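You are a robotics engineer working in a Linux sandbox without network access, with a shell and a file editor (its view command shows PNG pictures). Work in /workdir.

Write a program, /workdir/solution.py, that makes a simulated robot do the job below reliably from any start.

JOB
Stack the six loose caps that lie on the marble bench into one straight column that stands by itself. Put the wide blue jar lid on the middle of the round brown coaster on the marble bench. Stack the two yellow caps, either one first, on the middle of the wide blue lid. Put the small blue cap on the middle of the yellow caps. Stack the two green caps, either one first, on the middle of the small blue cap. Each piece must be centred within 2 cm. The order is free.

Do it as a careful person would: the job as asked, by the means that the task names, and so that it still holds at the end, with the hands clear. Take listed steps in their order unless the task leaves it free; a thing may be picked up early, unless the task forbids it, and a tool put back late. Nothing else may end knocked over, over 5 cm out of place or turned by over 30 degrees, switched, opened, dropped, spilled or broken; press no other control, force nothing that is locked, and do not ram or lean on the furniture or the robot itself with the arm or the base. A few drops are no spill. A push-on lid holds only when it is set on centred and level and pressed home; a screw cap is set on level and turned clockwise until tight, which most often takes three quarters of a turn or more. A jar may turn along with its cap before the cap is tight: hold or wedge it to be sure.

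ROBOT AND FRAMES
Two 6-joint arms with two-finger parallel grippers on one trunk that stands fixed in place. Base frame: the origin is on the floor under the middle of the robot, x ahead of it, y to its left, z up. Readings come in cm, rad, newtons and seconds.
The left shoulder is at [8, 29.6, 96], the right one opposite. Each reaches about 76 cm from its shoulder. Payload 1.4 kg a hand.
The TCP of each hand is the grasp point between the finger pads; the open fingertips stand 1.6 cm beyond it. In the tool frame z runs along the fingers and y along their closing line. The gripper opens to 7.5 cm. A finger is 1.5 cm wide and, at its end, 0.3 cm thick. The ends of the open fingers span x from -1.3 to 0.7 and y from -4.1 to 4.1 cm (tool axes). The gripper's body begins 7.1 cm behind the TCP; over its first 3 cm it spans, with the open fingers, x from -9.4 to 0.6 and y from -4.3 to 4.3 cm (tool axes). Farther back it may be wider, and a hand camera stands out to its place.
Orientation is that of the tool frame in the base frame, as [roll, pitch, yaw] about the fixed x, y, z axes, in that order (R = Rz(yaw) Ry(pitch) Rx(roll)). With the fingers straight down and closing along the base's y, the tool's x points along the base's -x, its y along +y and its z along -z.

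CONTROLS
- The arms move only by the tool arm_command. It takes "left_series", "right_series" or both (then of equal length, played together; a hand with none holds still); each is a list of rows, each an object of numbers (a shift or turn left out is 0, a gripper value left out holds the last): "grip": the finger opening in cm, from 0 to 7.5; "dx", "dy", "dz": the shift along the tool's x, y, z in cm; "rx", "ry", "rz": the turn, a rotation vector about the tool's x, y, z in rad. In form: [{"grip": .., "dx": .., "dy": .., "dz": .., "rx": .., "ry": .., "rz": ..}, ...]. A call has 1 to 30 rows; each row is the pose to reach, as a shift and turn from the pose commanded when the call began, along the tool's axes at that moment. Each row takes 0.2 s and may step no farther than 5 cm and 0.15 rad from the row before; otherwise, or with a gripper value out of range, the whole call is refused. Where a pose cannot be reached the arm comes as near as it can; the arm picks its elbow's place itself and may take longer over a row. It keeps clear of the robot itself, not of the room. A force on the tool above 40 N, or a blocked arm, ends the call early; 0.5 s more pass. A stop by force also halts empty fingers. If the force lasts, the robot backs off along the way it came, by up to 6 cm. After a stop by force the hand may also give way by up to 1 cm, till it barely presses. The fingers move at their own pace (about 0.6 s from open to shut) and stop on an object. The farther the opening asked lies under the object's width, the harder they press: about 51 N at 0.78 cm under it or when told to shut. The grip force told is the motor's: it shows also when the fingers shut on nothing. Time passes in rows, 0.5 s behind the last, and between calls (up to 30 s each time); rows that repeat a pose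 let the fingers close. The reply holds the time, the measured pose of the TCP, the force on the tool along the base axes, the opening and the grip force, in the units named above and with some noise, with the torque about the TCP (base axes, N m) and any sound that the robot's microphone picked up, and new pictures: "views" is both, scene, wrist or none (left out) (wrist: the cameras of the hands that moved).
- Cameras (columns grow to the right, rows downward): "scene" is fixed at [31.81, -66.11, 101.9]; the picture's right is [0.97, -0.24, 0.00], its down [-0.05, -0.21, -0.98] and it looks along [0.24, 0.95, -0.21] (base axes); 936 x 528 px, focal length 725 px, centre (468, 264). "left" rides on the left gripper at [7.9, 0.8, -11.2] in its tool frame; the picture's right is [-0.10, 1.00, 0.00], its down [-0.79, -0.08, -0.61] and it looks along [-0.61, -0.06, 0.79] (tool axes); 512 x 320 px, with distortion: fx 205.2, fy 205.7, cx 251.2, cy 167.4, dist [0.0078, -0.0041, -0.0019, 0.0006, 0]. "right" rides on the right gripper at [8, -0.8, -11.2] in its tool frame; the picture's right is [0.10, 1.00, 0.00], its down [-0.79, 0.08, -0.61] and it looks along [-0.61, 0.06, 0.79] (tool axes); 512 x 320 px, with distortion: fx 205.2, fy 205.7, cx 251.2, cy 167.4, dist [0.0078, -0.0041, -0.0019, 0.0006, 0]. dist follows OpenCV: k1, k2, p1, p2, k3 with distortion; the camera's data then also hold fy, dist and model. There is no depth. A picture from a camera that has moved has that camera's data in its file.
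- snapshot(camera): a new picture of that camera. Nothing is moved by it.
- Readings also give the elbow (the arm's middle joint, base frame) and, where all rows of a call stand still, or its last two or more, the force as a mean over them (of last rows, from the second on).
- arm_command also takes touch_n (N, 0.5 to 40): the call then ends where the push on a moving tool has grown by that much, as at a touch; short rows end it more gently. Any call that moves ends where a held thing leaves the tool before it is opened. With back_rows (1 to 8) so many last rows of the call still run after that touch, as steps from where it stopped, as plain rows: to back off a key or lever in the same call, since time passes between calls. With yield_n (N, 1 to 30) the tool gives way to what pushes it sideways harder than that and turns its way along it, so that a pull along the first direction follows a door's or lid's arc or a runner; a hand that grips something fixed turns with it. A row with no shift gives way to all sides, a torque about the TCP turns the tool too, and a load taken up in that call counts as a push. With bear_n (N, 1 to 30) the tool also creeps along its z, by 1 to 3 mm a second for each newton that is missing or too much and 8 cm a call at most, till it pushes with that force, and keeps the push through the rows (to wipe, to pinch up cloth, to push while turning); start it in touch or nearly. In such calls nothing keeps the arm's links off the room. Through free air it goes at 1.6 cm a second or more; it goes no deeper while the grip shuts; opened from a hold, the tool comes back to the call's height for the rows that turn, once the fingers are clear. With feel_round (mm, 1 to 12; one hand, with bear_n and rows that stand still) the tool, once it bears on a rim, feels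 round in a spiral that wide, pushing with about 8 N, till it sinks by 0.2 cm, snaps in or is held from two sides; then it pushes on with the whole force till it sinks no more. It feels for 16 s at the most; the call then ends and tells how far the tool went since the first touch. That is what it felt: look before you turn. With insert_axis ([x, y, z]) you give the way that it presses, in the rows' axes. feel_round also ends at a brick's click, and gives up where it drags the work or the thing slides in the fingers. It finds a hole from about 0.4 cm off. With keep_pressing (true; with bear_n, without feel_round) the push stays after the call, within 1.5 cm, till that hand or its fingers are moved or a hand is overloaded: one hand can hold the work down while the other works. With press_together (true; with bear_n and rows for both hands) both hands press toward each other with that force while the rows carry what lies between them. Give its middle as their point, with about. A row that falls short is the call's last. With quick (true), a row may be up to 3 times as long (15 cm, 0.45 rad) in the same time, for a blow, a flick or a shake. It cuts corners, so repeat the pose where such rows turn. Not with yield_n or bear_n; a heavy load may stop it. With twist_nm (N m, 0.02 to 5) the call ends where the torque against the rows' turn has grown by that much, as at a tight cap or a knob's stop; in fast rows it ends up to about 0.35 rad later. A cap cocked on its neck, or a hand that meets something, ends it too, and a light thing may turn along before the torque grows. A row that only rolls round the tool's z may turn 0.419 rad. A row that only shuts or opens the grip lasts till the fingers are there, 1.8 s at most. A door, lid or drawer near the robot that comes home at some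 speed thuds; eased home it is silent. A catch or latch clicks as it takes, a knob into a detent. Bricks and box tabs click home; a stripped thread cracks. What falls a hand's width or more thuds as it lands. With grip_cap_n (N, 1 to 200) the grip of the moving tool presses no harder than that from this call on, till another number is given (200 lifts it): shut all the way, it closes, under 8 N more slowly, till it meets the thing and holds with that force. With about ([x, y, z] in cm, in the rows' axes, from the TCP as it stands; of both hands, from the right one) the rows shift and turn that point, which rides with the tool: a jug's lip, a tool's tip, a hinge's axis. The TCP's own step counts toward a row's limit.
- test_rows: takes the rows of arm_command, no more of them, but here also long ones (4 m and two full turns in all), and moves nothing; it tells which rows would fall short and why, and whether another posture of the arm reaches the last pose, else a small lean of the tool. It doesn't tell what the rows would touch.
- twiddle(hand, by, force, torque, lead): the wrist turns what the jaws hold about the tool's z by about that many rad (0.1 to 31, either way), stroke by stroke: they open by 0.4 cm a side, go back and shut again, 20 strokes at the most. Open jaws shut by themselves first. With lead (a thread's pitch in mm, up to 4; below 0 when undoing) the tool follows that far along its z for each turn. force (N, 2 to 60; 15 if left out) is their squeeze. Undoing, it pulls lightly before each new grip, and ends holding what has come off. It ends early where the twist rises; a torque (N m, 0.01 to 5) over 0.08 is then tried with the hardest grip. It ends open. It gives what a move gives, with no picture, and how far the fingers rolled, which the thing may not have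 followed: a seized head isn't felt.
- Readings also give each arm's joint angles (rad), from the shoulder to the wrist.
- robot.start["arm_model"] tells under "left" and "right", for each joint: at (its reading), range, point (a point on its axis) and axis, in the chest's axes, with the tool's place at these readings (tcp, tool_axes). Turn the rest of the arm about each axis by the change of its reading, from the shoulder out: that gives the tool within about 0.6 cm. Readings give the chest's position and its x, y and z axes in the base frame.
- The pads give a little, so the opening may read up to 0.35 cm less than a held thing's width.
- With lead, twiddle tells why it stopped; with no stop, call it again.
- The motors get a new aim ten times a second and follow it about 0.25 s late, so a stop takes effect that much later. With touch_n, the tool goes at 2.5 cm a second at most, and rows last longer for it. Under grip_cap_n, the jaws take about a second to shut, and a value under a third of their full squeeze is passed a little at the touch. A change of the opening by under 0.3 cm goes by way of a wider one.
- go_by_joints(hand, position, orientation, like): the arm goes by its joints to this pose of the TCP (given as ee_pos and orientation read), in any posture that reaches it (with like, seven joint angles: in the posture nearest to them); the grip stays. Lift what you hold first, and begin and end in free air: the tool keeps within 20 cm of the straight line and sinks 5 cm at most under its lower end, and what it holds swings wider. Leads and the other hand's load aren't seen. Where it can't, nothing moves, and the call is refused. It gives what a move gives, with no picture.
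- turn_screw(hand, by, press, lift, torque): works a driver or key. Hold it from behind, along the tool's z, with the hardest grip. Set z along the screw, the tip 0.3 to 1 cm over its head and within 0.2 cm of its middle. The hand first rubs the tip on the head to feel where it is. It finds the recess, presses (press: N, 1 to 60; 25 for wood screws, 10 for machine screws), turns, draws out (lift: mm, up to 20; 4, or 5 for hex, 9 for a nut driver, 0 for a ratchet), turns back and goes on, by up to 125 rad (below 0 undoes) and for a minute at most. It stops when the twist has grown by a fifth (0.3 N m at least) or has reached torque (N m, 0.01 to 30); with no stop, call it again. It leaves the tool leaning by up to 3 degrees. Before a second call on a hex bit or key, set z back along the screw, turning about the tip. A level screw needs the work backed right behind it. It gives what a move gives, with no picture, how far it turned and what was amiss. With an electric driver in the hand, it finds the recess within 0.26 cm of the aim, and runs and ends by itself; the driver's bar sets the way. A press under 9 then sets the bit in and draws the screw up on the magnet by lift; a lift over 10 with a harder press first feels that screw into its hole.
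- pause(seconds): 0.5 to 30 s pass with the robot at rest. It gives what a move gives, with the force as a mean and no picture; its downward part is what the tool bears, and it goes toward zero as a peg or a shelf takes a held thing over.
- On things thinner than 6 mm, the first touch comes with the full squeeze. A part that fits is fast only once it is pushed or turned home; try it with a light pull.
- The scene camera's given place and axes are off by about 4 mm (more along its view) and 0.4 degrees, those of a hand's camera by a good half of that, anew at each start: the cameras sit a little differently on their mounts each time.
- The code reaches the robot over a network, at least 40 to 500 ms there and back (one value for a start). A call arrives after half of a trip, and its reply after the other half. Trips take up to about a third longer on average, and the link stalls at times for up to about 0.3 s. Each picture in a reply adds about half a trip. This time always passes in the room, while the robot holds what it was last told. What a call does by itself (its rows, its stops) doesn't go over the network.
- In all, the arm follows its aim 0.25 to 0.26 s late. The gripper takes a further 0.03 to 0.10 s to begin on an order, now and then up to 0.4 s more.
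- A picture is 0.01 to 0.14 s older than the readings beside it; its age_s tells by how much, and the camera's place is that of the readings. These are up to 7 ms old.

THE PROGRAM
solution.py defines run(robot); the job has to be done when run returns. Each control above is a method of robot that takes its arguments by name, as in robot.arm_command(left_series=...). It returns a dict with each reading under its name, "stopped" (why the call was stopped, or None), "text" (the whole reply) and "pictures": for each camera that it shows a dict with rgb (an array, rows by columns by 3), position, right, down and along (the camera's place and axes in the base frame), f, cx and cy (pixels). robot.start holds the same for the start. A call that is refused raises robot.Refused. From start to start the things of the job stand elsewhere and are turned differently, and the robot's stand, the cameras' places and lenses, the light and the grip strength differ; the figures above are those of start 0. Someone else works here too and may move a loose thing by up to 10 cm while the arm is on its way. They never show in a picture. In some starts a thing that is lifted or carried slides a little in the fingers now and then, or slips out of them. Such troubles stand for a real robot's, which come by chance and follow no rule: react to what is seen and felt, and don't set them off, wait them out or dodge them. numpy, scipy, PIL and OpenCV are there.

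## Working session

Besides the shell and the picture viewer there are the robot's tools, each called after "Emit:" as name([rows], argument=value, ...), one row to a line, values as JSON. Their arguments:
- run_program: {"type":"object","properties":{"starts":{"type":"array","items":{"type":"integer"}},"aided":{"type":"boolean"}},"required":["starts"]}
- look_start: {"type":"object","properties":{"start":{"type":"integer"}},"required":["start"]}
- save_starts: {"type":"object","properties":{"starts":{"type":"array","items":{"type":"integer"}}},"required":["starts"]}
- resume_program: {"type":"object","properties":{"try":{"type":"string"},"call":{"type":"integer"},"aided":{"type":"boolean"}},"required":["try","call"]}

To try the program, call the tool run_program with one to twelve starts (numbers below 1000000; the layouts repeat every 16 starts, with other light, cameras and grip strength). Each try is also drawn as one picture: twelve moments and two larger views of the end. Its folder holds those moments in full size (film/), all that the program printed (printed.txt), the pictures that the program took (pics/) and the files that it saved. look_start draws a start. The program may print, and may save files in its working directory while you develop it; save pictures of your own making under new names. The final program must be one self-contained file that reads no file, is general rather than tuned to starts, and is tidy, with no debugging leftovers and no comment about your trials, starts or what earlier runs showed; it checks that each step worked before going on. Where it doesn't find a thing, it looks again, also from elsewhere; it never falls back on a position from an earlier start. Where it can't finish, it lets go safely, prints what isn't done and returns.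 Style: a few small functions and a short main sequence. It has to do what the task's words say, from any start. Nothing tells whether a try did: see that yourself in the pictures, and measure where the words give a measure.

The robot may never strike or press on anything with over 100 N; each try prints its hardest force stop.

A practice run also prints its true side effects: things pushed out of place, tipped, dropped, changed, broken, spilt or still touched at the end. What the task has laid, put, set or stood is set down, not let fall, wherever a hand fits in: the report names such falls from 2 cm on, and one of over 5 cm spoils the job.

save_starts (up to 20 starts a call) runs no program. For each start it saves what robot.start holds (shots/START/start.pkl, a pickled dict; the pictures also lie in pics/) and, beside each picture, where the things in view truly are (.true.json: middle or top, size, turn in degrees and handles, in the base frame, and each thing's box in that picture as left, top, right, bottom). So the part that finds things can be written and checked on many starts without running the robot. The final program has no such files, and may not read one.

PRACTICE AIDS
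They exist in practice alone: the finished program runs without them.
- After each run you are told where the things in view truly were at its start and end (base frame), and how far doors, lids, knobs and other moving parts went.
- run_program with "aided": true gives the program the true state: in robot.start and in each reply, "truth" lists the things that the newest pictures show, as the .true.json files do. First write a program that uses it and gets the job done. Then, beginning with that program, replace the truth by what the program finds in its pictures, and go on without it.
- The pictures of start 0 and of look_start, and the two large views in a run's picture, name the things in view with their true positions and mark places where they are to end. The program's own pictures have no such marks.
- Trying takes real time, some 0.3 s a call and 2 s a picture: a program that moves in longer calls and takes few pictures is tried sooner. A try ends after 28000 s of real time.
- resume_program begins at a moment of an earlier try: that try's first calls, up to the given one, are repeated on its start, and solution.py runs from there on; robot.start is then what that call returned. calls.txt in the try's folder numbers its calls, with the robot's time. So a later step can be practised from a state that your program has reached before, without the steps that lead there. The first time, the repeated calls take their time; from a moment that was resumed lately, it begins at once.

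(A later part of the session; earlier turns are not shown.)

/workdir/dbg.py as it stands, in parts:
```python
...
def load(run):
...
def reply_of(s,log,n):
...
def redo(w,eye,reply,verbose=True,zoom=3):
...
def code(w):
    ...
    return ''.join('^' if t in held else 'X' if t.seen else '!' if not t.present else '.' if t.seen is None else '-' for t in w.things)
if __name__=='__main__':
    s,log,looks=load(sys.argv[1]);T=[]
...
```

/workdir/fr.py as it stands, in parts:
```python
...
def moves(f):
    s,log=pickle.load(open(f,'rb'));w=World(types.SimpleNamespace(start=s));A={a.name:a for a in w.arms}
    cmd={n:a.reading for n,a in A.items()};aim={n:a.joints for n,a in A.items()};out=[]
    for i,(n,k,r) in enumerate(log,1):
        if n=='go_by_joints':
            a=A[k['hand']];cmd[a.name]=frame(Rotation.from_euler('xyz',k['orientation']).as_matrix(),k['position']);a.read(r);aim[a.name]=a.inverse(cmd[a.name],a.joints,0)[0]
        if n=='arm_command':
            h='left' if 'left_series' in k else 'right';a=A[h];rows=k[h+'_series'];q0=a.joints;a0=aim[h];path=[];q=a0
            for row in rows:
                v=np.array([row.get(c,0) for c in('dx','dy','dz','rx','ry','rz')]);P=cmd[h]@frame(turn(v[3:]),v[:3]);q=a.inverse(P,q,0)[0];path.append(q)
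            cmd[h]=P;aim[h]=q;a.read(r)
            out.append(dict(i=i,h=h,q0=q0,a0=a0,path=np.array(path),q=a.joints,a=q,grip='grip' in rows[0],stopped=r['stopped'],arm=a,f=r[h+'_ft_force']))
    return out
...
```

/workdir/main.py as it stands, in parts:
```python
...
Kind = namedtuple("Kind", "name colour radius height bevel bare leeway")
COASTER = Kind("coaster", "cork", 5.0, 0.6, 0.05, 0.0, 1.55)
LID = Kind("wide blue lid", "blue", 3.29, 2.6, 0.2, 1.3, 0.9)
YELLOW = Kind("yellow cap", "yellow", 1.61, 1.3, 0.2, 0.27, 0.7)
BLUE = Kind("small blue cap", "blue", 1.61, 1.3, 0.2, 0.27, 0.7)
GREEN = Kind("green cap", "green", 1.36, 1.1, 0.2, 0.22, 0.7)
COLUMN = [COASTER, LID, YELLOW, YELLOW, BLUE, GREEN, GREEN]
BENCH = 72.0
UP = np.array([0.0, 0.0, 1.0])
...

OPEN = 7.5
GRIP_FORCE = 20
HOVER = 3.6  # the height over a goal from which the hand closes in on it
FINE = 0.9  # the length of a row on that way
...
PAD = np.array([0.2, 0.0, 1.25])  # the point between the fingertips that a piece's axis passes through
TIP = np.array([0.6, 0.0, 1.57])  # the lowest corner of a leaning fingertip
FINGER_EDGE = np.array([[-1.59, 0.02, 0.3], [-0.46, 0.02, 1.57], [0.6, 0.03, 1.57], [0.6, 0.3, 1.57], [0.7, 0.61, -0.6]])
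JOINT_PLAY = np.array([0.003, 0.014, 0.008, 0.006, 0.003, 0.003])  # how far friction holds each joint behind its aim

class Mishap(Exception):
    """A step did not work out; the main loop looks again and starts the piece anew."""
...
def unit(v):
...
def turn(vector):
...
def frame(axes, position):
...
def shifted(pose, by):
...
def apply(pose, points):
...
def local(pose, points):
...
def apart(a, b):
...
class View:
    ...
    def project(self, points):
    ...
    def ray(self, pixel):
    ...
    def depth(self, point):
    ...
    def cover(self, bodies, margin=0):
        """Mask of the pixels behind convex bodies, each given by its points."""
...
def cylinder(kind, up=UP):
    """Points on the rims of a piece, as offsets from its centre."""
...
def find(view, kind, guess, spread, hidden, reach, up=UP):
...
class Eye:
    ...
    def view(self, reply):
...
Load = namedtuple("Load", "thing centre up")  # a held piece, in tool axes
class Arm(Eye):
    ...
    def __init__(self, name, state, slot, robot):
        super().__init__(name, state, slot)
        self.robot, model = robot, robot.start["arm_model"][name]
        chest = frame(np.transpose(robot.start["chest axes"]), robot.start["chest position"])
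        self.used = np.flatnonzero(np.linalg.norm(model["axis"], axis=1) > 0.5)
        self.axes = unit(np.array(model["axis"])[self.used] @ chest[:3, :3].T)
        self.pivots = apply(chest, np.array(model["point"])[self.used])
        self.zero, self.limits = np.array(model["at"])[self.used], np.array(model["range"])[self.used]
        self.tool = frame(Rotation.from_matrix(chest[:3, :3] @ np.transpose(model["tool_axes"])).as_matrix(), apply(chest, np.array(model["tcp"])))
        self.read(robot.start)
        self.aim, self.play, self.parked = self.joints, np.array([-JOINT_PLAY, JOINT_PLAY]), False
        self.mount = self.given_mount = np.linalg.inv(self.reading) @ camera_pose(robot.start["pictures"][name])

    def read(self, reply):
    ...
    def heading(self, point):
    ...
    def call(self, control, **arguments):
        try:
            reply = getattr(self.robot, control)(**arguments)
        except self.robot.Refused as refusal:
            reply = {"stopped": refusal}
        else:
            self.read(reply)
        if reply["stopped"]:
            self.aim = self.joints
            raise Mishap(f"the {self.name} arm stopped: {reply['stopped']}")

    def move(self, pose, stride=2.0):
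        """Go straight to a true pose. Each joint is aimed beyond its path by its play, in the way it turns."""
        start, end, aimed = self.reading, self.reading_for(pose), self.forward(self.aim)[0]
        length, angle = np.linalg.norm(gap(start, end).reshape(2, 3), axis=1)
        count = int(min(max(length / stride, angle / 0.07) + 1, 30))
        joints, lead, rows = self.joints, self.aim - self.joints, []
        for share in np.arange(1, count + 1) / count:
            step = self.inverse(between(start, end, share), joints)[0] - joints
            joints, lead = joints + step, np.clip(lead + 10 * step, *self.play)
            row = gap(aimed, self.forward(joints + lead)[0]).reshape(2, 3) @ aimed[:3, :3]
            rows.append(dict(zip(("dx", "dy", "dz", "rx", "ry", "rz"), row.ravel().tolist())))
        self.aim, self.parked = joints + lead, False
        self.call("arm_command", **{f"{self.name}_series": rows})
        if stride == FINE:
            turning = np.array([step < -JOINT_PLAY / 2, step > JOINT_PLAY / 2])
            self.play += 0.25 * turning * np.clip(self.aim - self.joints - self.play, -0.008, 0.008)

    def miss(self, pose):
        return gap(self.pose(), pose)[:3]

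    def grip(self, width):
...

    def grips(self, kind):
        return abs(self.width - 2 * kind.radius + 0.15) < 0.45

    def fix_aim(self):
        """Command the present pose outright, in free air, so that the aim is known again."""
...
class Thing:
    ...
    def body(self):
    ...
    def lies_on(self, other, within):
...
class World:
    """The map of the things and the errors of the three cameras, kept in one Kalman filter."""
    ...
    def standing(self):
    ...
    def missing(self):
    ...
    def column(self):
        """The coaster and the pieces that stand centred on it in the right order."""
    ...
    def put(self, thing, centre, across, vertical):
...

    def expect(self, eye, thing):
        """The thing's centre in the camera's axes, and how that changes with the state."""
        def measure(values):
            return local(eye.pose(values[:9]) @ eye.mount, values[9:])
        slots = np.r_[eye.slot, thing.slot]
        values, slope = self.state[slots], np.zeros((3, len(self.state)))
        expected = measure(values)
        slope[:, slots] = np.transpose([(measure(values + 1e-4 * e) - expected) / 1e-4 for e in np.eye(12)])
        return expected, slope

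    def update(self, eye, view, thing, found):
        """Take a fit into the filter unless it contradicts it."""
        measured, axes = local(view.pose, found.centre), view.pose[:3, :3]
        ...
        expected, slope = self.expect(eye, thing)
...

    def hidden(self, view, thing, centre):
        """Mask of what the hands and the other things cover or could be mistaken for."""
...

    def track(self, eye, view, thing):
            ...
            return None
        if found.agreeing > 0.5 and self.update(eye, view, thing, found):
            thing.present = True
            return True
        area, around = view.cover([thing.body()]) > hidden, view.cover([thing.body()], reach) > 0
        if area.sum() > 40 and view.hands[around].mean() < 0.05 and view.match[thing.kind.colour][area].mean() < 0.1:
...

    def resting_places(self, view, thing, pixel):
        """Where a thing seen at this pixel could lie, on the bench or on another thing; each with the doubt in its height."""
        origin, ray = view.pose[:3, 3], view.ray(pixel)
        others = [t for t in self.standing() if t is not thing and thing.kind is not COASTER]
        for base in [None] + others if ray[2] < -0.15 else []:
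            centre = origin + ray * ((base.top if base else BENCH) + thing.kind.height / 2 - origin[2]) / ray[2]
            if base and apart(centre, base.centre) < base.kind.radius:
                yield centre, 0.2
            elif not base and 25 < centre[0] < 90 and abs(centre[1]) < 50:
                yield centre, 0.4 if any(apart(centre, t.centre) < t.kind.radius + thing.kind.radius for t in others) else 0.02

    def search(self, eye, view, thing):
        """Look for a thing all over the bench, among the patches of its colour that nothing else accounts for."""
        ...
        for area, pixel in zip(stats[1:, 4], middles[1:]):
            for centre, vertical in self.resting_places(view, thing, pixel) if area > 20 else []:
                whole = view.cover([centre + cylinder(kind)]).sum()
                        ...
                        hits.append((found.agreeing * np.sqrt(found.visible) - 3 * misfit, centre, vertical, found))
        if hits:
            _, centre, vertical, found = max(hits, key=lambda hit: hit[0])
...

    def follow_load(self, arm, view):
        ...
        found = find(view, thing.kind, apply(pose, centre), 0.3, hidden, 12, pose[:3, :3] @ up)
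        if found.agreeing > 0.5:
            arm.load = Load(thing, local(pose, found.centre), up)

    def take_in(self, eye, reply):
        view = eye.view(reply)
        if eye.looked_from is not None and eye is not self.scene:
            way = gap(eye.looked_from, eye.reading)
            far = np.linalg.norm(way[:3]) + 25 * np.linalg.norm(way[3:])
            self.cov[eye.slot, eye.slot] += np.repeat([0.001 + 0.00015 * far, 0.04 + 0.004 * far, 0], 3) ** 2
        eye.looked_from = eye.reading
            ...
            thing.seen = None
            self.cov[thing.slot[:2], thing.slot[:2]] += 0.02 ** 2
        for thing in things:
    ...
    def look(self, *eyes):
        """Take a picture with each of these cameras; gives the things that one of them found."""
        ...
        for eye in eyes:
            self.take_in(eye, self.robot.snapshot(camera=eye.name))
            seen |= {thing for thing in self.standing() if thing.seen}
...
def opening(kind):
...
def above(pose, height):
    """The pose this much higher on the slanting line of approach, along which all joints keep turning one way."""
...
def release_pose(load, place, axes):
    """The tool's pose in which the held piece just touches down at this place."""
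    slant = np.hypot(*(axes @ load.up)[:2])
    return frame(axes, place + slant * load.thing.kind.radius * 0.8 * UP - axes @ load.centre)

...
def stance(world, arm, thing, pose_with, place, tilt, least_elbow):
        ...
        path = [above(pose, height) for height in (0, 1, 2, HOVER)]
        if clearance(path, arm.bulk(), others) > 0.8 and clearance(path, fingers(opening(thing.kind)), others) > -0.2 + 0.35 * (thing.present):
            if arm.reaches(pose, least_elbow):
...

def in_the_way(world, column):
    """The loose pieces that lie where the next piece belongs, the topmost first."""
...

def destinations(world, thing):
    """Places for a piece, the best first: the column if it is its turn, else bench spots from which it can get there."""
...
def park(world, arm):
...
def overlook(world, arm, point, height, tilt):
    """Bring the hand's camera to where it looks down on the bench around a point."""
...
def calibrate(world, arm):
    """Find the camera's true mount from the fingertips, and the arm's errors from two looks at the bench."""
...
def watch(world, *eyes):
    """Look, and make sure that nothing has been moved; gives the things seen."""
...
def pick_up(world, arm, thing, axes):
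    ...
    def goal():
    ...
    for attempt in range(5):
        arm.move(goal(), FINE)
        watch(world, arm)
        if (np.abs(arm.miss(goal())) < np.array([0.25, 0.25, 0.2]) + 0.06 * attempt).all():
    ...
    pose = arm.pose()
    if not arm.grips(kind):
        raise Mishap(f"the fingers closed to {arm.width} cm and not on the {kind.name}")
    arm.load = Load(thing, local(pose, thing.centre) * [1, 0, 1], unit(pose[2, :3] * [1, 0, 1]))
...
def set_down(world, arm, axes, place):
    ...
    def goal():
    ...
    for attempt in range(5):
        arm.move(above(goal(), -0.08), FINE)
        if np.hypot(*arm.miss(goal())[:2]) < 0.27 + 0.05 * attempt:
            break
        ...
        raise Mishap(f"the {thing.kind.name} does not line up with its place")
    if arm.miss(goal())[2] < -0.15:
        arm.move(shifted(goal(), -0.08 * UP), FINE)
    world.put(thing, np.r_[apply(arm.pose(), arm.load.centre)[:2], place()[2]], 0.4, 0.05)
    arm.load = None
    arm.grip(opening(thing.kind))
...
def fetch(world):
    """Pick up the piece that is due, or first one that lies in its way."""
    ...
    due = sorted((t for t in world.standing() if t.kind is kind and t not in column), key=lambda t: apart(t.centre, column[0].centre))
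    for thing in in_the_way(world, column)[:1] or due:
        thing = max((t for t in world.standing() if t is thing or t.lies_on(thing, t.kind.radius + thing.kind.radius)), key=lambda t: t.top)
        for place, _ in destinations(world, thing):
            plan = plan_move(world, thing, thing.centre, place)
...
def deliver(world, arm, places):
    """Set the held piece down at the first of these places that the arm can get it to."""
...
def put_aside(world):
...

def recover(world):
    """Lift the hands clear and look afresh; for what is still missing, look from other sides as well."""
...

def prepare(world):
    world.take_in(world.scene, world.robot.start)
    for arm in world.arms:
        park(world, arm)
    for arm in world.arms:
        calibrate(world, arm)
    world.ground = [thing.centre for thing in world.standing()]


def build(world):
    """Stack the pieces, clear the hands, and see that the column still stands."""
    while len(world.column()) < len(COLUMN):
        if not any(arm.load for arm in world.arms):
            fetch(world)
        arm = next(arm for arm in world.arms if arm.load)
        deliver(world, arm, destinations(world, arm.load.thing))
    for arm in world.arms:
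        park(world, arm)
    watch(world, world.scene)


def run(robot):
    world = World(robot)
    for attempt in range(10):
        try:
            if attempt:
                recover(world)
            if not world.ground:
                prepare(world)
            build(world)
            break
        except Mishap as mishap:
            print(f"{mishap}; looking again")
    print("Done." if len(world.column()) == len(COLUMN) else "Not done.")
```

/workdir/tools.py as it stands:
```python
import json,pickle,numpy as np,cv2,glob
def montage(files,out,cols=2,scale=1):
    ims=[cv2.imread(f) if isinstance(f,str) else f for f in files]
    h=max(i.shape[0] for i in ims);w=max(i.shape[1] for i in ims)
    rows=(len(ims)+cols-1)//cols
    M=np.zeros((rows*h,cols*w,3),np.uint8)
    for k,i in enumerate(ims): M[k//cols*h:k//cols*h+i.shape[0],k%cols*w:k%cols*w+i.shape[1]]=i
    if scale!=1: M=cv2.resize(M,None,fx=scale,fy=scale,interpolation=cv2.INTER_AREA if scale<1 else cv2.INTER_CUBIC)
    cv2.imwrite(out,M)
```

```bash
cd /workdir && cp main.py main_v2.py && python3 - <<'EOF'
import re
s=open('main.py').read()
def rep(a,b):
    global s
    assert s.count(a)==1,(s.count(a),a)
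    s=s.replace(a,b)
def repf(start,end,new):
    global s
    i=s.index(start);j=s.index(end,i) if end else len(s)
    s=s[:i]+new+s[j:]
rep('''LID = Kind("wide blue lid", "blue", 3.29, 2.6, 0.2, 1.3, 0.9)
YELLOW = Kind("yellow cap", "yellow", 1.61, 1.3, 0.2, 0.27, 0.7)
BLUE = Kind("small blue cap", "blue", 1.61, 1.3, 0.2, 0.27, 0.7)
GREEN = Kind("green cap", "green", 1.36, 1.1, 0.2, 0.22, 0.7)''','''LID = Kind("wide blue lid", "blue", 3.18, 2.6, 0.14, 1.2, 1.0)
YELLOW = Kind("yellow cap", "yellow", 1.52, 1.3, 0.21, 0.33, 0.7)
BLUE = Kind("small blue cap", "blue", 1.53, 1.3, 0.24, 0.33, 0.7)
GREEN = Kind("green cap", "green", 1.32, 1.1, 0.26, 0.26, 0.7)''')
rep("[0.003, 0.014, 0.008, 0.006, 0.003, 0.003]","[0.003, 0.0145, 0.011, 0.0055, 0.003, 0.003]")
rep("self.aim, self.play, self.parked = self.joints, np.array([-JOINT_PLAY, JOINT_PLAY]), False","self.aim, self.parked = self.joints, False")
rep("np.clip(lead + 10 * step, *self.play)","np.clip(lead + 10 * step, -JOINT_PLAY, JOINT_PLAY)")
repf("        if stride == FINE:\n            turning","\n    def miss(","")
rep('''            self.read(reply)
        if reply["stopped"]:
            self.aim = self.joints
            raise Mishap(f"the {self.name} arm stopped: {reply['stopped']}")
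''','''            self.read(reply)
        if reply["stopped"]:
            self.aim = self.joints
            raise Mishap(f"the {self.name} arm stopped: {reply['stopped']}")
        if self.load and not self.holds():
            raise Mishap(f"the {self.load.thing.kind.name} has slipped out of the fingers")
''')
rep('''    def grips(self, kind):
        return abs(self.width - 2 * kind.radius + 0.15) < 0.45
''','''    def holds(self):
        return self.load is not None and self.width > 1.2 * self.load.thing.kind.radius
''')
rep('''        if found.agreeing > 0.5 and self.update(eye, view, thing, found):
            thing.present = True
            return True
''','''        if found.agreeing > 0.5:
            for _ in range(2):
                if self.update(eye, view, thing, found):
                    thing.present = True
                    return True
                self.loosen(thing.slot[:2], 0.5)
                self.loosen(eye.slot[3:6], 0.15 * (eye in self.arms))
''')
rep('''    def expect(self, eye, thing):''','''    def loosen(self, slots, doubt):
        self.cov[slots, slots] += np.square(doubt)

    def expect(self, eye, thing):''')
repf("        for base in [None] + others if ray[2]","    def search(",'''        for base in [None] + others if ray[2] < -0.15 else []:
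            centre = origin + ray * ((base.top if base else BENCH) + kind.height / 2 - origin[2]) / ray[2]
            borne = apart(centre, base.centre) < base.kind.radius if base else 25 < centre[0] < 90 and abs(centre[1]) < 50
            gaps = [apart(centre, t.centre) - t.kind.radius for t in others if abs(t.centre[2] - centre[2]) < (t.kind.height + kind.height) / 2 - 0.3]
            if borne and min(gaps, default=0) > -0.4:
                yield centre, 0.4 if min(gaps, default=np.inf) < kind.radius - 0.3 else 0.03

''')
rep('''        origin, ray = view.pose[:3, 3], view.ray(pixel)
        others = [t for t in self.standing() if t is not thing and thing.kind is not COASTER]''','''        kind, origin, ray = thing.kind, view.pose[:3, 3], view.ray(pixel)
        others = [t for t in self.standing() if t is not thing and kind is not COASTER]''')
repf("            for centre, vertical in self.resting_places(view, thing, pixel) if area","        if hits:",'''            for guess, _ in self.resting_places(view, thing, pixel) if area > 20 else []:
                whole = view.cover([guess + cylinder(kind)]).sum()
                if 0.25 * whole < area < 2.3 * whole:
                    found = find(view, kind, guess, 3, self.hidden(view, thing, guess), int(0.5 * np.sqrt(whole)))
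                    for centre, vertical in self.resting_places(view, thing, view.project(found.centre)[0]):
                        misfit = abs(view.depth(found.centre) / view.depth(centre) - 1)
                        if found.visible > 0.45 and found.agreeing > 0.6 and misfit < 0.1:
                            hits.append((found.agreeing * np.sqrt(found.visible) - 4 * misfit, centre, vertical, found))
''')
rep("self.cov[eye.slot, eye.slot] += np.repeat([0.001 + 0.00015 * far, 0.04 + 0.004 * far, 0], 3) ** 2","self.loosen(eye.slot, np.repeat([0.001 + 0.00015 * far, 0.04 + 0.004 * far, 0], 3))")
rep("self.cov[thing.slot[:2], thing.slot[:2]] += 0.02 ** 2","self.loosen(thing.slot[:2], 0.02)")
rep('''    """The tool's pose in which the held piece just touches down at this place."""
    slant = np.hypot(*(axes @ load.up)[:2])
    return frame(axes, place + slant * load.thing.kind.radius * 0.8 * UP - axes @ load.centre)''','''    """The tool's pose that brings the held piece to this place without pressing, and the fingertips clear of what is under it."""
    kind = load.thing.kind
    bare = (axes @ (TIP - load.centre))[2] + kind.height / 2
    lift = max(0.06 + 0.8 * kind.radius * np.hypot(*(axes @ load.up)[:2]), 0.42 - bare)
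    return frame(axes, place + lift * UP - axes @ load.centre)''')
rep("> -0.2 + 0.35 * (thing.present):","> 0.15:")
rep('''    if not arm.grips(kind):
''','''    if abs(arm.width - 2 * kind.radius) > 0.3:
''')
rep('''        arm.move(above(goal(), -0.08), FINE)
''','''        arm.move(goal(), FINE)
''')
rep('''    if arm.miss(goal())[2] < -0.15:
        arm.move(shifted(goal(), -0.08 * UP), FINE)
    world.put(thing, np.r_[apply(arm.pose(), arm.load.centre)[:2], place()[2]], 0.4, 0.05)
''','''    if arm.miss(goal())[2] < -0.2:
        arm.move(goal(), FINE)
    for under in world.standing():
        world.loosen(under.slot[:2], 0.1 * (under.kind is not COASTER and apart(under.centre, place()) < 2))
    world.put(thing, np.r_[apply(arm.pose(), arm.load.centre)[:2], place()[2]], 0.3, 0.03)
''')
rep('''        thing = max((t for t in world.standing() if t is thing or t.lies_on(thing, t.kind.radius + thing.kind.radius)), key=lambda t: t.top)
''','''        thing = (lying_over(world, thing, thing.kind.radius - 0.3) + [thing])[0]
''')
rep("for thing in in_the_way(world, column)[:1] or due:","for thing in in_the_way(world, column)[:1] or due:")
repf("def in_the_way(","def destinations(",'''def lying_over(world, base, radius):
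    """The things that stand higher than this one and reach into a circle around its middle, the topmost first."""
    over = [t for t in world.standing() if t.top > base.top + 0.4 and apart(t.centre, base.centre) < radius + t.kind.radius]
    return sorted(over, key=lambda t: -t.top)


def in_the_way(world, column):
    return lying_over(world, column[-1], COLUMN[len(column)].radius + 0.3)


''')
repf("def recover(","def prepare(",'''def back_off(world):
    """Open the hands that hold nothing, lift them clear, and look afresh."""
    for arm in world.arms:
        if not arm.parked:
            if not arm.holds():
                arm.load = None
                arm.grip(OPEN if arm.width > opening(YELLOW) + 0.5 else opening(YELLOW))
            if arm.pose()[2, 3] < BENCH + 15:
                arm.move(above(arm.pose(), 2.5), stride=1.2)
            arm.fix_aim()
            world.look(arm)
    world.look(world.scene)


def recover(world):
    """Back off; for what is still missing then, look from other sides as well."""
    back_off(world)
    if world.missing():
        put_aside(world)
    for side in (0, 12, -12):
        for arm in world.arms:
            if world.missing():
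                overlook(world, arm, np.mean(world.ground or [[55, 0, 0]], 0) + [0, side, 0], 20 - abs(side) / 2, 0.3 + abs(side) / 40)
                world.look(world.scene, arm)


def withdraw(world):
    for arm in world.arms:
        park(world, arm)


''')
repf("def prepare(",None,'''def prepare(world):
    world.take_in(world.scene, world.robot.start)
    withdraw(world)
    for arm in world.arms:
        calibrate(world, arm)
    world.ground = [thing.centre for thing in world.standing()]


def advance(world):
    """Take the next step; True once the whole column is seen standing with the hands clear."""
    holder = next((arm for arm in world.arms if arm.load), None)
    if not world.ground:
        prepare(world)
    elif holder:
        deliver(world, holder, destinations(world, holder.load.thing))
    elif len(world.column()) < len(COLUMN):
        fetch(world)
    else:
        withdraw(world)
        watch(world, world.scene)
        return len(world.column()) == len(COLUMN)
    return False


def give_up(world):
    for step in (back_off, put_aside, back_off, put_aside, withdraw):
        try:
            step(world)
        except Mishap as mishap:
            print(mishap)
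    lacking = [kind.name for kind in COLUMN[max(1, len(world.column())):]]
    print("Not stacked: " + ", ".join(lacking) if lacking else "The column could not be checked with the hands clear.")


def run(robot):
    world, step, mishaps = World(robot), advance, 0
    for _ in range(70):
        try:
            if step(world):
                print("The six caps stand in one column on the coaster.")
                return
            step = advance
        except Mishap as mishap:
            print(f"{mishap}; looking again")
            step, mishaps = recover, mishaps + 1
            if mishaps > 12:
                break
    give_up(world)
''')
open('main.py','w').write(s)
EOF
cat > replay.py <<'EOF'
"""replay.py [-v] RUN... : run the present perception over a log, and compare with the truth"""
from dbg import *
KN=[LID,COASTER,YELLOW,YELLOW,BLUE,GREEN,GREEN]
def truths(s,log):
    f=lambda r:[t for t in r.get('truth',[]) if t['name'] in('lid','coaster')]
    P=[np.array(t['centre']) for t in f(s)];size=[max(t['size']) for t in f(s)];out=[list(P)]
    for _,_,r in log:
        tr=f(r);used=set();ui=set()
        for d,i,j in sorted((np.linalg.norm(P[i]-t['centre'])+(100 if abs(max(t['size'])-size[i])>.3 else 0),i,j) for i in range(len(P)) for j,t in enumerate(tr)):
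            if i not in ui and j not in used: ui.add(i);used.add(j);P[i]=np.array(tr[j]['centre'])
        out.append(list(P))
    return out
def replay(run,verbose=False,upto=9999,hook=None):
    s,log,looks=load(run);w=World(types.SimpleNamespace(start=s));A={a.name:a for a in w.arms};T=truths(s,log);done=0;E=[];odd=[]
    def true(n,c,kind): return min((p for p,k in zip(T[n],KN) if k is kind),key=lambda p:np.linalg.norm(p-c)) if T[n] else c
    for L in looks:
        if L['n']>upto: break
        for n in range(done+1,L['n']+1):
            name,k,r=log[n-1]
            if name=='snapshot': continue
            a=A[k.get('hand') or ('left' if 'left_series' in k else 'right')];g=k.get(a.name+'_series',[{}])[0].get('grip')
            if g and a.load:
                if a.holds():
                    t=a.load.thing;c=apply(a.pose(),a.load.centre);base=max([x for x in w.standing() if apart(x.centre,c)<x.kind.radius],key=lambda x:x.top,default=None)
                    if base: E.append((c-base.centre)-(true(n-1,c,t.kind)-true(n-1,base.centre,base.kind)))
                    for u in w.standing(): w.loosen(u.slot[:2],.1*(u.kind is not COASTER and apart(u.centre,c)<2))
                    w.put(t,np.r_[c[:2],(base.top if base else BENCH)+t.kind.height/2],.3,.03)
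                a.load=None
            a.read(r)
            if g==0 and a.width>1:
                pose=a.pose();t=min((x for x in w.standing() if x.kind is not COASTER),key=lambda t:np.linalg.norm(t.centre-apply(pose,PAD)))
                a.load=Load(t,local(pose,t.centre)*[1,0,1],unit(pose[2,:3]*[1,0,1]));t.mapped=t.present=False
        done=max(done,L['n'])
        for a in w.arms: a.mount=L['eyes'][a.name]['mount']
        eye=A.get(L['eye'],w.scene);before=[(t.present,t.centre) for t in w.things]
        if hook: hook(w,eye,L,reply_of(s,log,L['n']))
        else: w.take_in(eye,reply_of(s,log,L['n']))
        c=code(w);jump=[f'{t.kind.name}{t.centre}' for t,(p,q) in zip(w.things,before) if L['n'] and t.present and (not p or np.linalg.norm(t.centre-q)>.7)]
        if '-' in c or '!' in c or jump: odd.append(f"{L['n']}{eye.name[0]}:{c}{jump or ''}")
        if verbose: print(L['n'],eye.name,c,jump or '',eye.load.centre if eye.load else '')
    err=np.array([t.centre-true(done,t.centre,t.kind) for t in w.standing()])
    return w,np.array(E),err,odd
if __name__=='__main__':
    v='-v' in sys.argv;ALL=[]
    for run in [a for a in sys.argv[1:] if a!='-v']:
        w,E,err,odd=replay(run,v,136 if run.endswith('010_start7') else 9999);ALL+=list(E)
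        print(run,'col',len(w.column()),'rel err mm',' '.join(str(np.int32(np.round(e*10))) for e in E),'| map spread',(err-err[1:].mean(0))[0,:2],abs(err[1:]-err[1:].mean(0)).max(0),odd)
    ALL=np.array(ALL);print('mean',ALL.mean(0),'rms',np.sqrt((ALL**2).mean(0)))
EOF
time python3 replay.py runs/009* runs/010* | sed 's/  */ /g; s/\[ /[/g'
```

```text
runs/009_start0 col 3 rel err mm [4 0 1] [3 -1 -2] [4 -4 -1] [2 -1 -1] [6 -4 -2] [13 -3 0] | map spread [0.48 -0.06] [0.43 0.18 0.08] ["6l:XXXXXXX['yellow cap[64.93 19.81 72.65]']", '126l:XXX-X.X']
runs/009_start8 col 7 rel err mm [0 1 0] [0 1 -1] [-1 2 1] [-1 -2 -1] [-2 0 0] [0 -2 -1] | map spread [0.06 -0.01] [0.08 0.09 0.06] []
runs/010_start1 col 7 rel err mm [0 1 0] [-1 -1 0] [0 0 -1] [-1 -1 -1] [3 -2 -2] [2 -1 -1] | map spread [0.08 -0.01] [0.05 0.04 0.06] ["6l:XXXXXXX['yellow cap[50.4 9.16 72.65]', 'green cap[50.45 -1.73 72.55]', 'green cap[55.47 -9.66 72.55]']", '124l:XXX-X.X']
runs/010_start2 col 7 rel err mm [-2 2 1] [-1 2 2] [-1 -1 1] [-1 0 0] [1 -3 0] [1 -4 0] | map spread [0.2 -0.11] [0.27 0.03 0.07] []
runs/010_start3 col 7 rel err mm [-1 1 0] [-1 -1 0] [-2 1 0] [0 0 1] [-1 -1 1] [0 -1 0] | map spread [0.02 0.02] [0.13 0.13 0.05] ["97r:XXXXX..['yellow cap[59.37 -3.77 77.13]']"]
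runs/010_start5 col 7 rel err mm [0 1 -1] [0 1 0] [0 0 -2] [1 1 -1] [1 0 -2] [0 1 -2] | map spread [-0.05 -0.01] [0.11 0.05 0.07] ['0s:XXX!XXX', "6l:XXXXXXX['yellow cap[45.21 4.22 72.65]']", '143r:XX.-X.X']
runs/010_start6 col 7 rel err mm [0 -1 -1] [1 2 0] [-1 3 -1] [1 2 -2] [0 2 -2] [1 1 -2] | map spread [0. 0.12] [0.05 0.07 0.07] []
runs/010_start7 col 6 rel err mm [0 0 1] [2 2 -1] [1 2 -2] [2 2 -1] [3 0 -1] | map spread [0.12 0.28] [0.03 0.4 0.06] ["6l:XXXXXXX['yellow cap[60.36 10.27 72.65]']"]
mean [0.08 -0.01 -0.05] rms [0.26 0.17 0.11]
real	0m34.319s
user	0m31.863s
sys	0m1.976s
```

```bash
cd /workdir && cat > t14.py <<'EOF'
from replay import *
ALL={}
for run in sys.argv[1:]:
    s,log,looks=load(run);T=truths(s,log);rows=[]
    def true(n,c,kind): return min((p for p,k in zip(T[n],KN) if k is kind),key=lambda p:np.linalg.norm(p-c))
    def hook(w,eye,L,r):
        w.take_in(eye,r);n=L['n']
        if eye.load:
            c=apply(eye.pose(),eye.load.centre);t=eye.load.thing
            base=max([x for x in w.standing() if apart(x.centre,c)<3.5 and x.top<c[2]],key=lambda x:x.top,default=None)
            if base:
                h=eye.heading(c);R=turn([0,0,-h]);off=np.mean([x.centre-true(n,x.centre,x.kind) for x in w.standing() if x.kind is not COASTER and apart(x.centre,c)>6] or [np.zeros(3)],0)
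                el=R@(c-true(n,c,t.kind)-off);eb=R@(base.centre-true(n,base.centre,base.kind)-off)
                rows.append(f"{n} {t.kind.name[:5]} {np.int32(np.round((el-eb)*10))} L{np.int32(np.round(el*10))} B{np.int32(np.round(eb*10))} {code(w)}")
                if c[2]-base.top-t.kind.height/2<1.4: ALL.setdefault(t.kind.name,[]).append(el-eb)
    replay(run,False,136 if run.endswith('010_start7') else 9999,hook)
    if len(sys.argv)<4:
        for i in range(0,len(rows),3): print(' | '.join(rows[i:i+3]))
for k,v in ALL.items(): print(k,len(v),'mean',np.mean(v,0),'std',np.std(v,0))
EOF
python3 t14.py runs/009_start0 runs/010_start2| sed 's/  */ /g; s/\[ /[/g'; python3 t14.py runs/009* runs/010*
```

```text
30 wide [0 0 0] L[-1 1 -1] B[-1 0 0] X^..X.. | 32 wide [1 0 0] L[0 1 0] B[-1 1 0] X^..... | 34 wide [1 1 -1] L[1 2 -1] B[0 1 0] X^.....
56 yello [0 -1 0] L[1 0 0] B[0 2 0] XX^.X.. | 58 yello [0 -1 0] L[1 0 0] B[0 2 0] XX^.... | 60 yello [1 0 0] L[2 1 0] B[0 2 0] XX^....
81 yello [0 0 -1] L[1 2 0] B[0 1 0] XXX^X.. | 83 yello [1 1 0] L[1 2 0] B[0 1 0] XXX^... | 85 yello [1 0 -1] L[1 1 0] B[0 1 0] XXX^...
135 small [2 1 -1] L[0 2 -1] B[-2 1 0] XXXX^.. | 137 small [1 0 -2] L[-1 1 -1] B[-2 1 0] XXXX^.. | 139 small [2 0 -1] L[0 1 -1] B[-2 1 0] XXXX^..
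160 green [2 -1 -1] L[2 1 -1] B[0 1 0] .XX.X.^ | 162 green [1 0 -1] L[1 1 0] B[0 1 0] XXX.X.^ | 164 green [2 0 -1] L[1 1 -1] B[0 1 0] XXX.X.^
185 green [2 0 -1] L[4 0 0] B[2 0 1] .XX.X^X | 187 green [2 0 -1] L[3 0 1] B[2 0 1] .XX.X^X | 189 green [2 -1 -1] L[3 0 0] B[2 0 1] .XX.X^X
33 wide [0 1 0] L[-1 1 0] B[0 0 -1] X^..X.. | 35 wide [-1 0 0] L[-1 1 -1] B[0 0 -1] X^..X.. | 37 wide [-1 1 1] L[-1 1 0] B[0 0 -1] X^..X..
57 yello [-3 0 1] L[-2 0 0] B[0 0 -1] XX^.X.. | 59 yello [-3 0 0] L[-2 0 0] B[0 0 -1] XX^.X.. | 61 yello [-3 0 1] L[-3 0 1] B[0 0 -1] XX^.X..
81 yello [-2 0 1] L[-3 1 1] B[-1 1 0] XXX^X.. | 83 yello [-2 0 1] L[-3 1 1] B[-1 1 0] XXX^X.. | 85 yello [-1 -1 0] L[-2 0 0] B[-1 1 0] XXX^X..
107 small [-1 1 -1] L[-2 1 -1] B[-1 0 0] XXXX^.. | 109 small [-1 0 -2] L[-2 0 -2] B[-1 0 0] XXXX^.. | 111 small [-1 0 -1] L[-2 0 0] B[-1 0 0] XXXX^..
132 green [-2 0 0] L[-3 1 0] B[-1 1 0] .XX.X.^ | 134 green [-2 0 0] L[-3 1 0] B[-1 1 0] XXX.X.^ | 136 green [-1 0 0] L[-2 0 0] B[-1 1 0] XXX.X.^
156 green [-1 -1 0] L[-7 -2 1] B[-6 -1 0] .XX.X^X | 158 green [-1 -1 -1] L[-7 -2 0] B[-6 -1 0] .XX.X^X | 160 green [0 -1 0] L[-7 -2 0] B[-6 -1 0] .XX.X^X
wide blue lid 2 mean [0. 0.09 0. ] std [0.12 0.03 0.06]
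yellow cap 4 mean [-0.05 -0.02 0.01] std [0.17 0.03 0.07]
small blue cap 2 mean [0.02 -0.02 -0.07] std [0.13 0.01 0.02]
green cap 4 mean [0.04 -0.05 -0.05] std [0.14 0.03 0.03]
wide blue lid 8 mean [-0.02  0.03 -0.01] std [0.07 0.04 0.04]
yellow cap 16 mean [-0.05  0.    0.01] std [0.16 0.04 0.06]
small blue cap 8 mean [-0.    0.   -0.04] std [0.11 0.05 0.06]
green cap 15 mean [ 0.04 -0.03 -0.04] std [0.14 0.06 0.05]
```

```bash
cd /workdir && cat > rdbg.py <<'EOF'
"""rdbg.py RUN n.. : replay with the present perception, draw these looks"""
from replay import *
N=list(map(int,sys.argv[2:]));T=[]
def hook(w,eye,L,r):
    if L['n'] in N:
        print('look',L['n'],eye.name);ims,rec=redo(w,eye,r,zoom=2);print('  ->',code(w))
        T.extend([im[416:,360:1384] if eye.name=='scene' else im for im in ims])
    else: w.take_in(eye,r)
replay(sys.argv[1],False,max(N),hook)
montage(T,'v/a.png',2,.8)
EOF
python3 rdbg.py 010_start3 97; cp v/a.png v/b.png; python3 rdbg.py 010_start1 124; python3 -c "
import cv2,numpy as np
cv2.imwrite('/workdir/v/a.png',np.vstack([cv2.imread('/workdir/v/b.png'),cv2.imread('/workdir/v/a.png')]))"
```

```text
look 97 right
    wide blue lid guess [60.21 -3.01 73.87] fit-guess [ 0.12  0.05 -0.05] vis 0.80 agr 1.00 reach 5 depth 1.007
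    coaster guess [60.23 -3.11 72.29] fit-guess [ 0.08  0.11 -0.06] vis 0.66 agr 1.00 reach 5 depth 1.006
    small blue cap guess [ 59.8  -15.18  72.64] fit-guess [0.02 0.   0.01] vis 1.00 agr 1.00 reach 5 depth 1.001
    yellow cap guess [60.01 -2.95 77.15] fit-guess [-0.07 -0.17 -0.41] vis 0.50 agr 0.72 reach 5 depth 1.002
    yellow cap guess [60.06 -3.17 75.86] fit-guess [0.04 0.01 0.3 ] vis 0.50 agr 1.00 reach 5 depth 0.996
  -> XXXXX..
look 124 left
    wide blue lid guess [69.62  7.45 73.89] fit-guess [ 0.24  0.25 -0.03] vis 0.39 agr 0.96 reach 5 depth 1.003
    coaster guess [69.65  7.48 72.29] fit-guess [-0.18 -0.1   0.09] vis 0.31 agr 1.00 reach 5 depth 0.994
    small blue cap guess [61.61 -5.81 72.66] fit-guess [-0.06  0.01  0.04] vis 1.00 agr 1.00 reach 5 depth 0.996
    yellow cap guess [69.42  7.52 75.88] fit-guess [-0.09 -0.07  0.01] vis 0.41 agr 0.96 reach 5 depth 0.998
    yellow cap guess [69.17  7.43 77.17] fit-guess [ 0.09 -0.05  0.37] vis 0.69 agr 0.48 reach 5 depth 1.007
    green cap guess [ 54.81 -10.02  72.55] fit-guess [-0.05  0.05  0.04] vis 1.00 agr 1.00 reach 5 depth 0.994
  -> XXX-X.X
```

View /workdir/v/a.png

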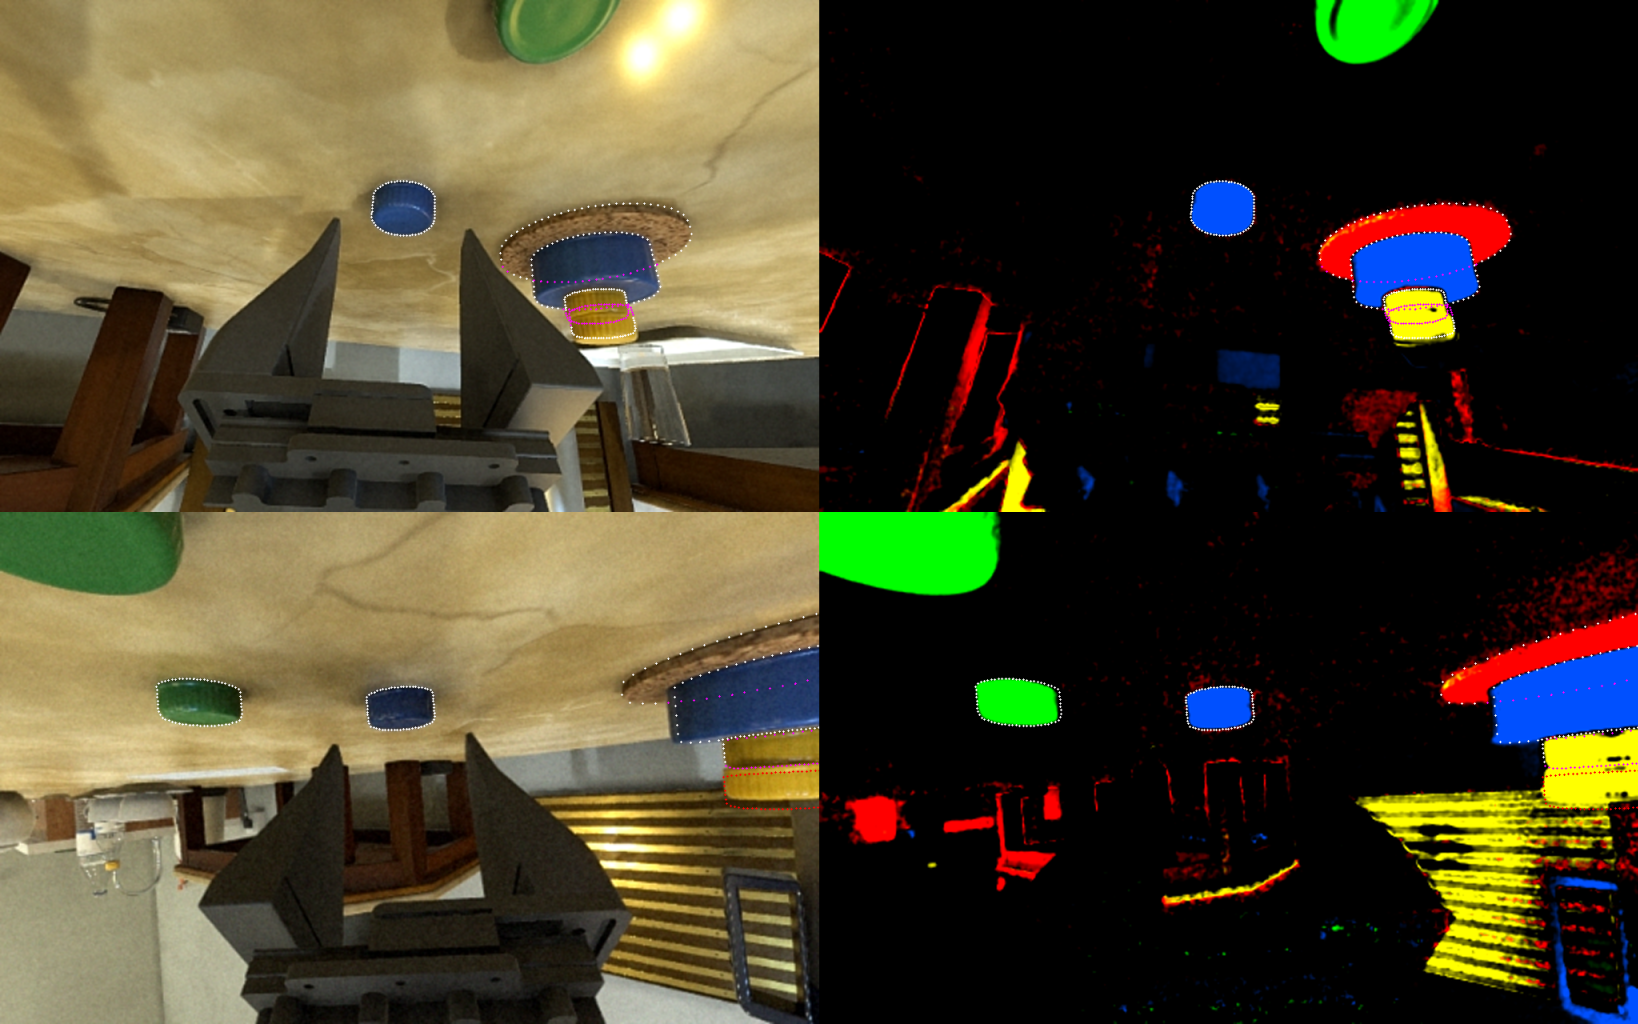

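```bash
cd /workdir && cat > ed.py <<'EOF'
class Ed:
    def __init__(s,f='main.py'): s.f=f;s.s=open(f).read()
    def rep(s,a,b):
        assert s.s.count(a)==1,(s.s.count(a),a)
        s.s=s.s.replace(a,b)
    def span(s,start,end,new):
        i=s.s.index(start);j=s.s.index(end,i) if end else len(s.s)
        s.s=s.s[:i]+new+s.s[j:]
    def save(s): open(s.f,'w').write(s.s)
EOF
python3 - <<'EOF'
from ed import *
e=Ed()
e.span("    def update(self, eye, view, thing, found):","    def hidden(",'''    def update(self, eye, view, thing, found, nudged=False):
        """Take a fit into the filter, the less the more it surprises, unless it contradicts it."""
        measured, axes = local(view.pose, found.centre), view.pose[:3, :3]
        noise = np.linalg.inv(axes.T @ found.information @ axes + 1e-3 * np.eye(3)) + (0.02 + 0.002 * measured[2]) ** 2 * np.eye(3)
        noise += np.outer(measured, measured) * (DEPTH * measured[2] * (1 + 1.5 / thing.kind.radius)) ** 2
        noise *= CORK if thing.kind is COASTER else 1
        expected, slope = self.expect(eye, thing)
        cov, loose = self.cov.copy(), np.r_[thing.slot[:2], eye.slot[3:6]]
        cov[loose, loose] += nudged * np.square([0.5, 0.5, 0.1, 0.1, 0.1])
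        total, surprise = slope @ cov @ slope.T + noise, measured - expected
        size = surprise @ np.linalg.solve(total, surprise)
        if size > (8 if nudged else 20):
            return False
        total *= max(1, size / 6)
        gain = cov @ slope.T @ np.linalg.inv(total)
        self.state += gain @ surprise
        self.cov = cov - gain @ total @ gain.T
        view.pose = eye.pose() @ eye.mount
        return True

''')
e.span("        if found.agreeing > 0.5:\n            for _ in range(2):","    def resting_places(",'''        if any(found.agreeing > least and self.update(eye, view, thing, found, nudged) for least, nudged in ((0.5, False), (0.8, True))):
            thing.present = True
            return True
        area, around = view.cover([thing.body()]) > hidden, view.cover([thing.body()], reach) > 0
        filled = view.match[thing.kind.colour][area].mean() if area.sum() > 40 else 0.3
        if filled < 0.1 and view.hands[around].mean() < 0.05:
            thing.present = False
        return None if filled > 0.7 else False

''')
e.rep("OPEN = 7.5\n","import os;DEPTH=float(os.environ.get('D',.001));CORK=float(os.environ.get('C',1))\nOPEN = 7.5\n")
e.save()
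EOF
cat > t15.py <<'EOF'
from replay import *
ALL=[];S=[];O=[];C=[]
for run in sys.argv[1:]:
    s,log,looks=load(run);T=truths(s,log)
    def true(n,c,kind): return min((p for p,k in zip(T[n],KN) if k is kind),key=lambda p:np.linalg.norm(p-c))
    def hook(w,eye,L,r):
        w.take_in(eye,r);n=L['n'];col=w.column()
        if len(col)>1 and not eye.load:
            e=[x.centre-true(n,x.centre,x.kind) for x in col];C.append(e[1]-e[0]);S.extend(np.diff(e[1:],axis=0))
        if eye.load:
            c=apply(eye.pose(),eye.load.centre);t=eye.load.thing
            base=max([x for x in w.standing() if apart(x.centre,c)<3.5 and x.top<c[2]],key=lambda x:x.top,default=None)
            if base and c[2]-base.top-t.kind.height/2<1.4: ALL.append(turn([0,0,-eye.heading(c)])@(c-true(n,c,t.kind)-base.centre+true(n,base.centre,base.kind)))
    O+=[run[-2:]+':'+o for o in replay(run,False,136 if run.endswith('010_start7') else 9999,hook)[3] if not o.startswith(('6l','0s'))]
f=lambda A:f"rms {np.round(10*np.sqrt(np.mean(np.square(A),0)),1)} max {np.round(10*np.abs(A).max(0),1)}"
print('load',f(ALL),'| column',f(S),'| lid-coaster',f(C),O)
EOF
for cfg in "0.001 1" "0.0005 1" "0.0005 4" "0.001 4"; do set -- $cfg; (D=$1 C=$2 OMP_NUM_THREADS=1 python3 t15.py runs/009* runs/010* | sed "s/^/$1 $2 /") & if [ "$2" = 1 -a "$1" = 0.0005 ]; then wait; fi; done; wait
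```

```text
0.0005 1 load rms [1.4 0.6 0.6] max [3.3 1.7 1.4] | column rms [0.9 0.7 0.6] max [7.8 4.1 1.2] | lid-coaster rms [1.  0.7 0.1] max [5.2 6.7 0.3] []
0.001 1 load rms [1.4 0.6 0.6] max [3.7 1.7 1.3] | column rms [0.9 0.7 0.6] max [8.  3.7 1.2] | lid-coaster rms [0.9 0.7 0.1] max [5.1 6.5 0.3] []
0.001 4 load rms [1.4 0.6 0.6] max [3.5 1.7 1.4] | column rms [0.9 0.7 0.6] max [7.9 3.4 1.2] | lid-coaster rms [0.9 0.7 0.1] max [5.1 6.4 0.3] ["t3:97r:XXXXX..['yellow cap[76.18 16.31 72.65]']", 't3:99r:XX-XX..', "t3:102r:XXXX^..['yellow cap[75.62 15.21 72.65]']", "t3:105s:XXXX^XX['yellow cap[60.02 -2.98 77.16]']"]
0.0005 4 load rms [1.4 0.6 0.7] max [3.4 1.7 1.3] | column rms [0.9 0.7 0.6] max [7.7 3.6 1.2] | lid-coaster rms [1.  0.7 0.1] max [5.1 6.3 0.3] ['t3:97r:XX-XX..']
```

```bash
cd /workdir && D=0.001 C=4 python3 rdbg.py 010_start3 97 99
```

```text
look 97 right
    wide blue lid guess [60.23 -2.99 73.87] fit-guess [ 0.12  0.06 -0.05] vis 0.80 agr 1.00 reach 5 depth 1.007
    coaster guess [60.24 -3.11 72.29] fit-guess [ 0.08  0.09 -0.05] vis 0.67 agr 1.00 reach 5 depth 1.006
    small blue cap guess [ 59.81 -15.16  72.64] fit-guess [0.02 0.01 0.01] vis 1.00 agr 1.00 reach 5 depth 1.001
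    yellow cap guess [60.02 -2.93 77.15] fit-guess [-0.06 -0.16 -0.42] vis 0.50 agr 0.72 reach 5 depth 1.003
    yellow cap guess [60.08 -3.15 75.85] fit-guess [ 0.05  0.01 -0.  ] vis 1.00 agr 0.66 reach 5 depth 1.002
    yellow cap guess [76.66 18.   72.65] fit-guess [-0.09 -1.2  -0.1 ] vis 0.59 agr 0.61 reach 6 depth 0.990
    yellow cap guess [60.5  -2.18 77.15] fit-guess [-0.53 -0.89 -0.43] vis 0.52 agr 0.70 reach 13 depth 0.969
  -> XXXXX..
look 99 right
    wide blue lid guess [60.24 -3.   73.87] fit-guess [ 0.15 -0.05 -0.05] vis 0.75 agr 0.96 reach 5 depth 1.007
    coaster guess [60.24 -3.1  72.29] fit-guess [ 0.06 -0.06 -0.02] vis 0.61 agr 0.95 reach 5 depth 1.002
    small blue cap guess [ 59.81 -15.16  72.64] fit-guess [-0.03 -0.14  0.03] vis 1.00 agr 1.00 reach 5 depth 0.995
    yellow cap guess [76.19 16.29 72.65] fit-guess [ 0.2  -0.19  2.34] vis 1.00 agr 0.38 reach 10 depth 0.981
    yellow cap guess [60.08 -3.15 75.86] fit-guess [ 0.06 -0.08  0.02] vis 1.00 agr 0.64 reach 5 depth 1.001
  -> XX-XX..
```

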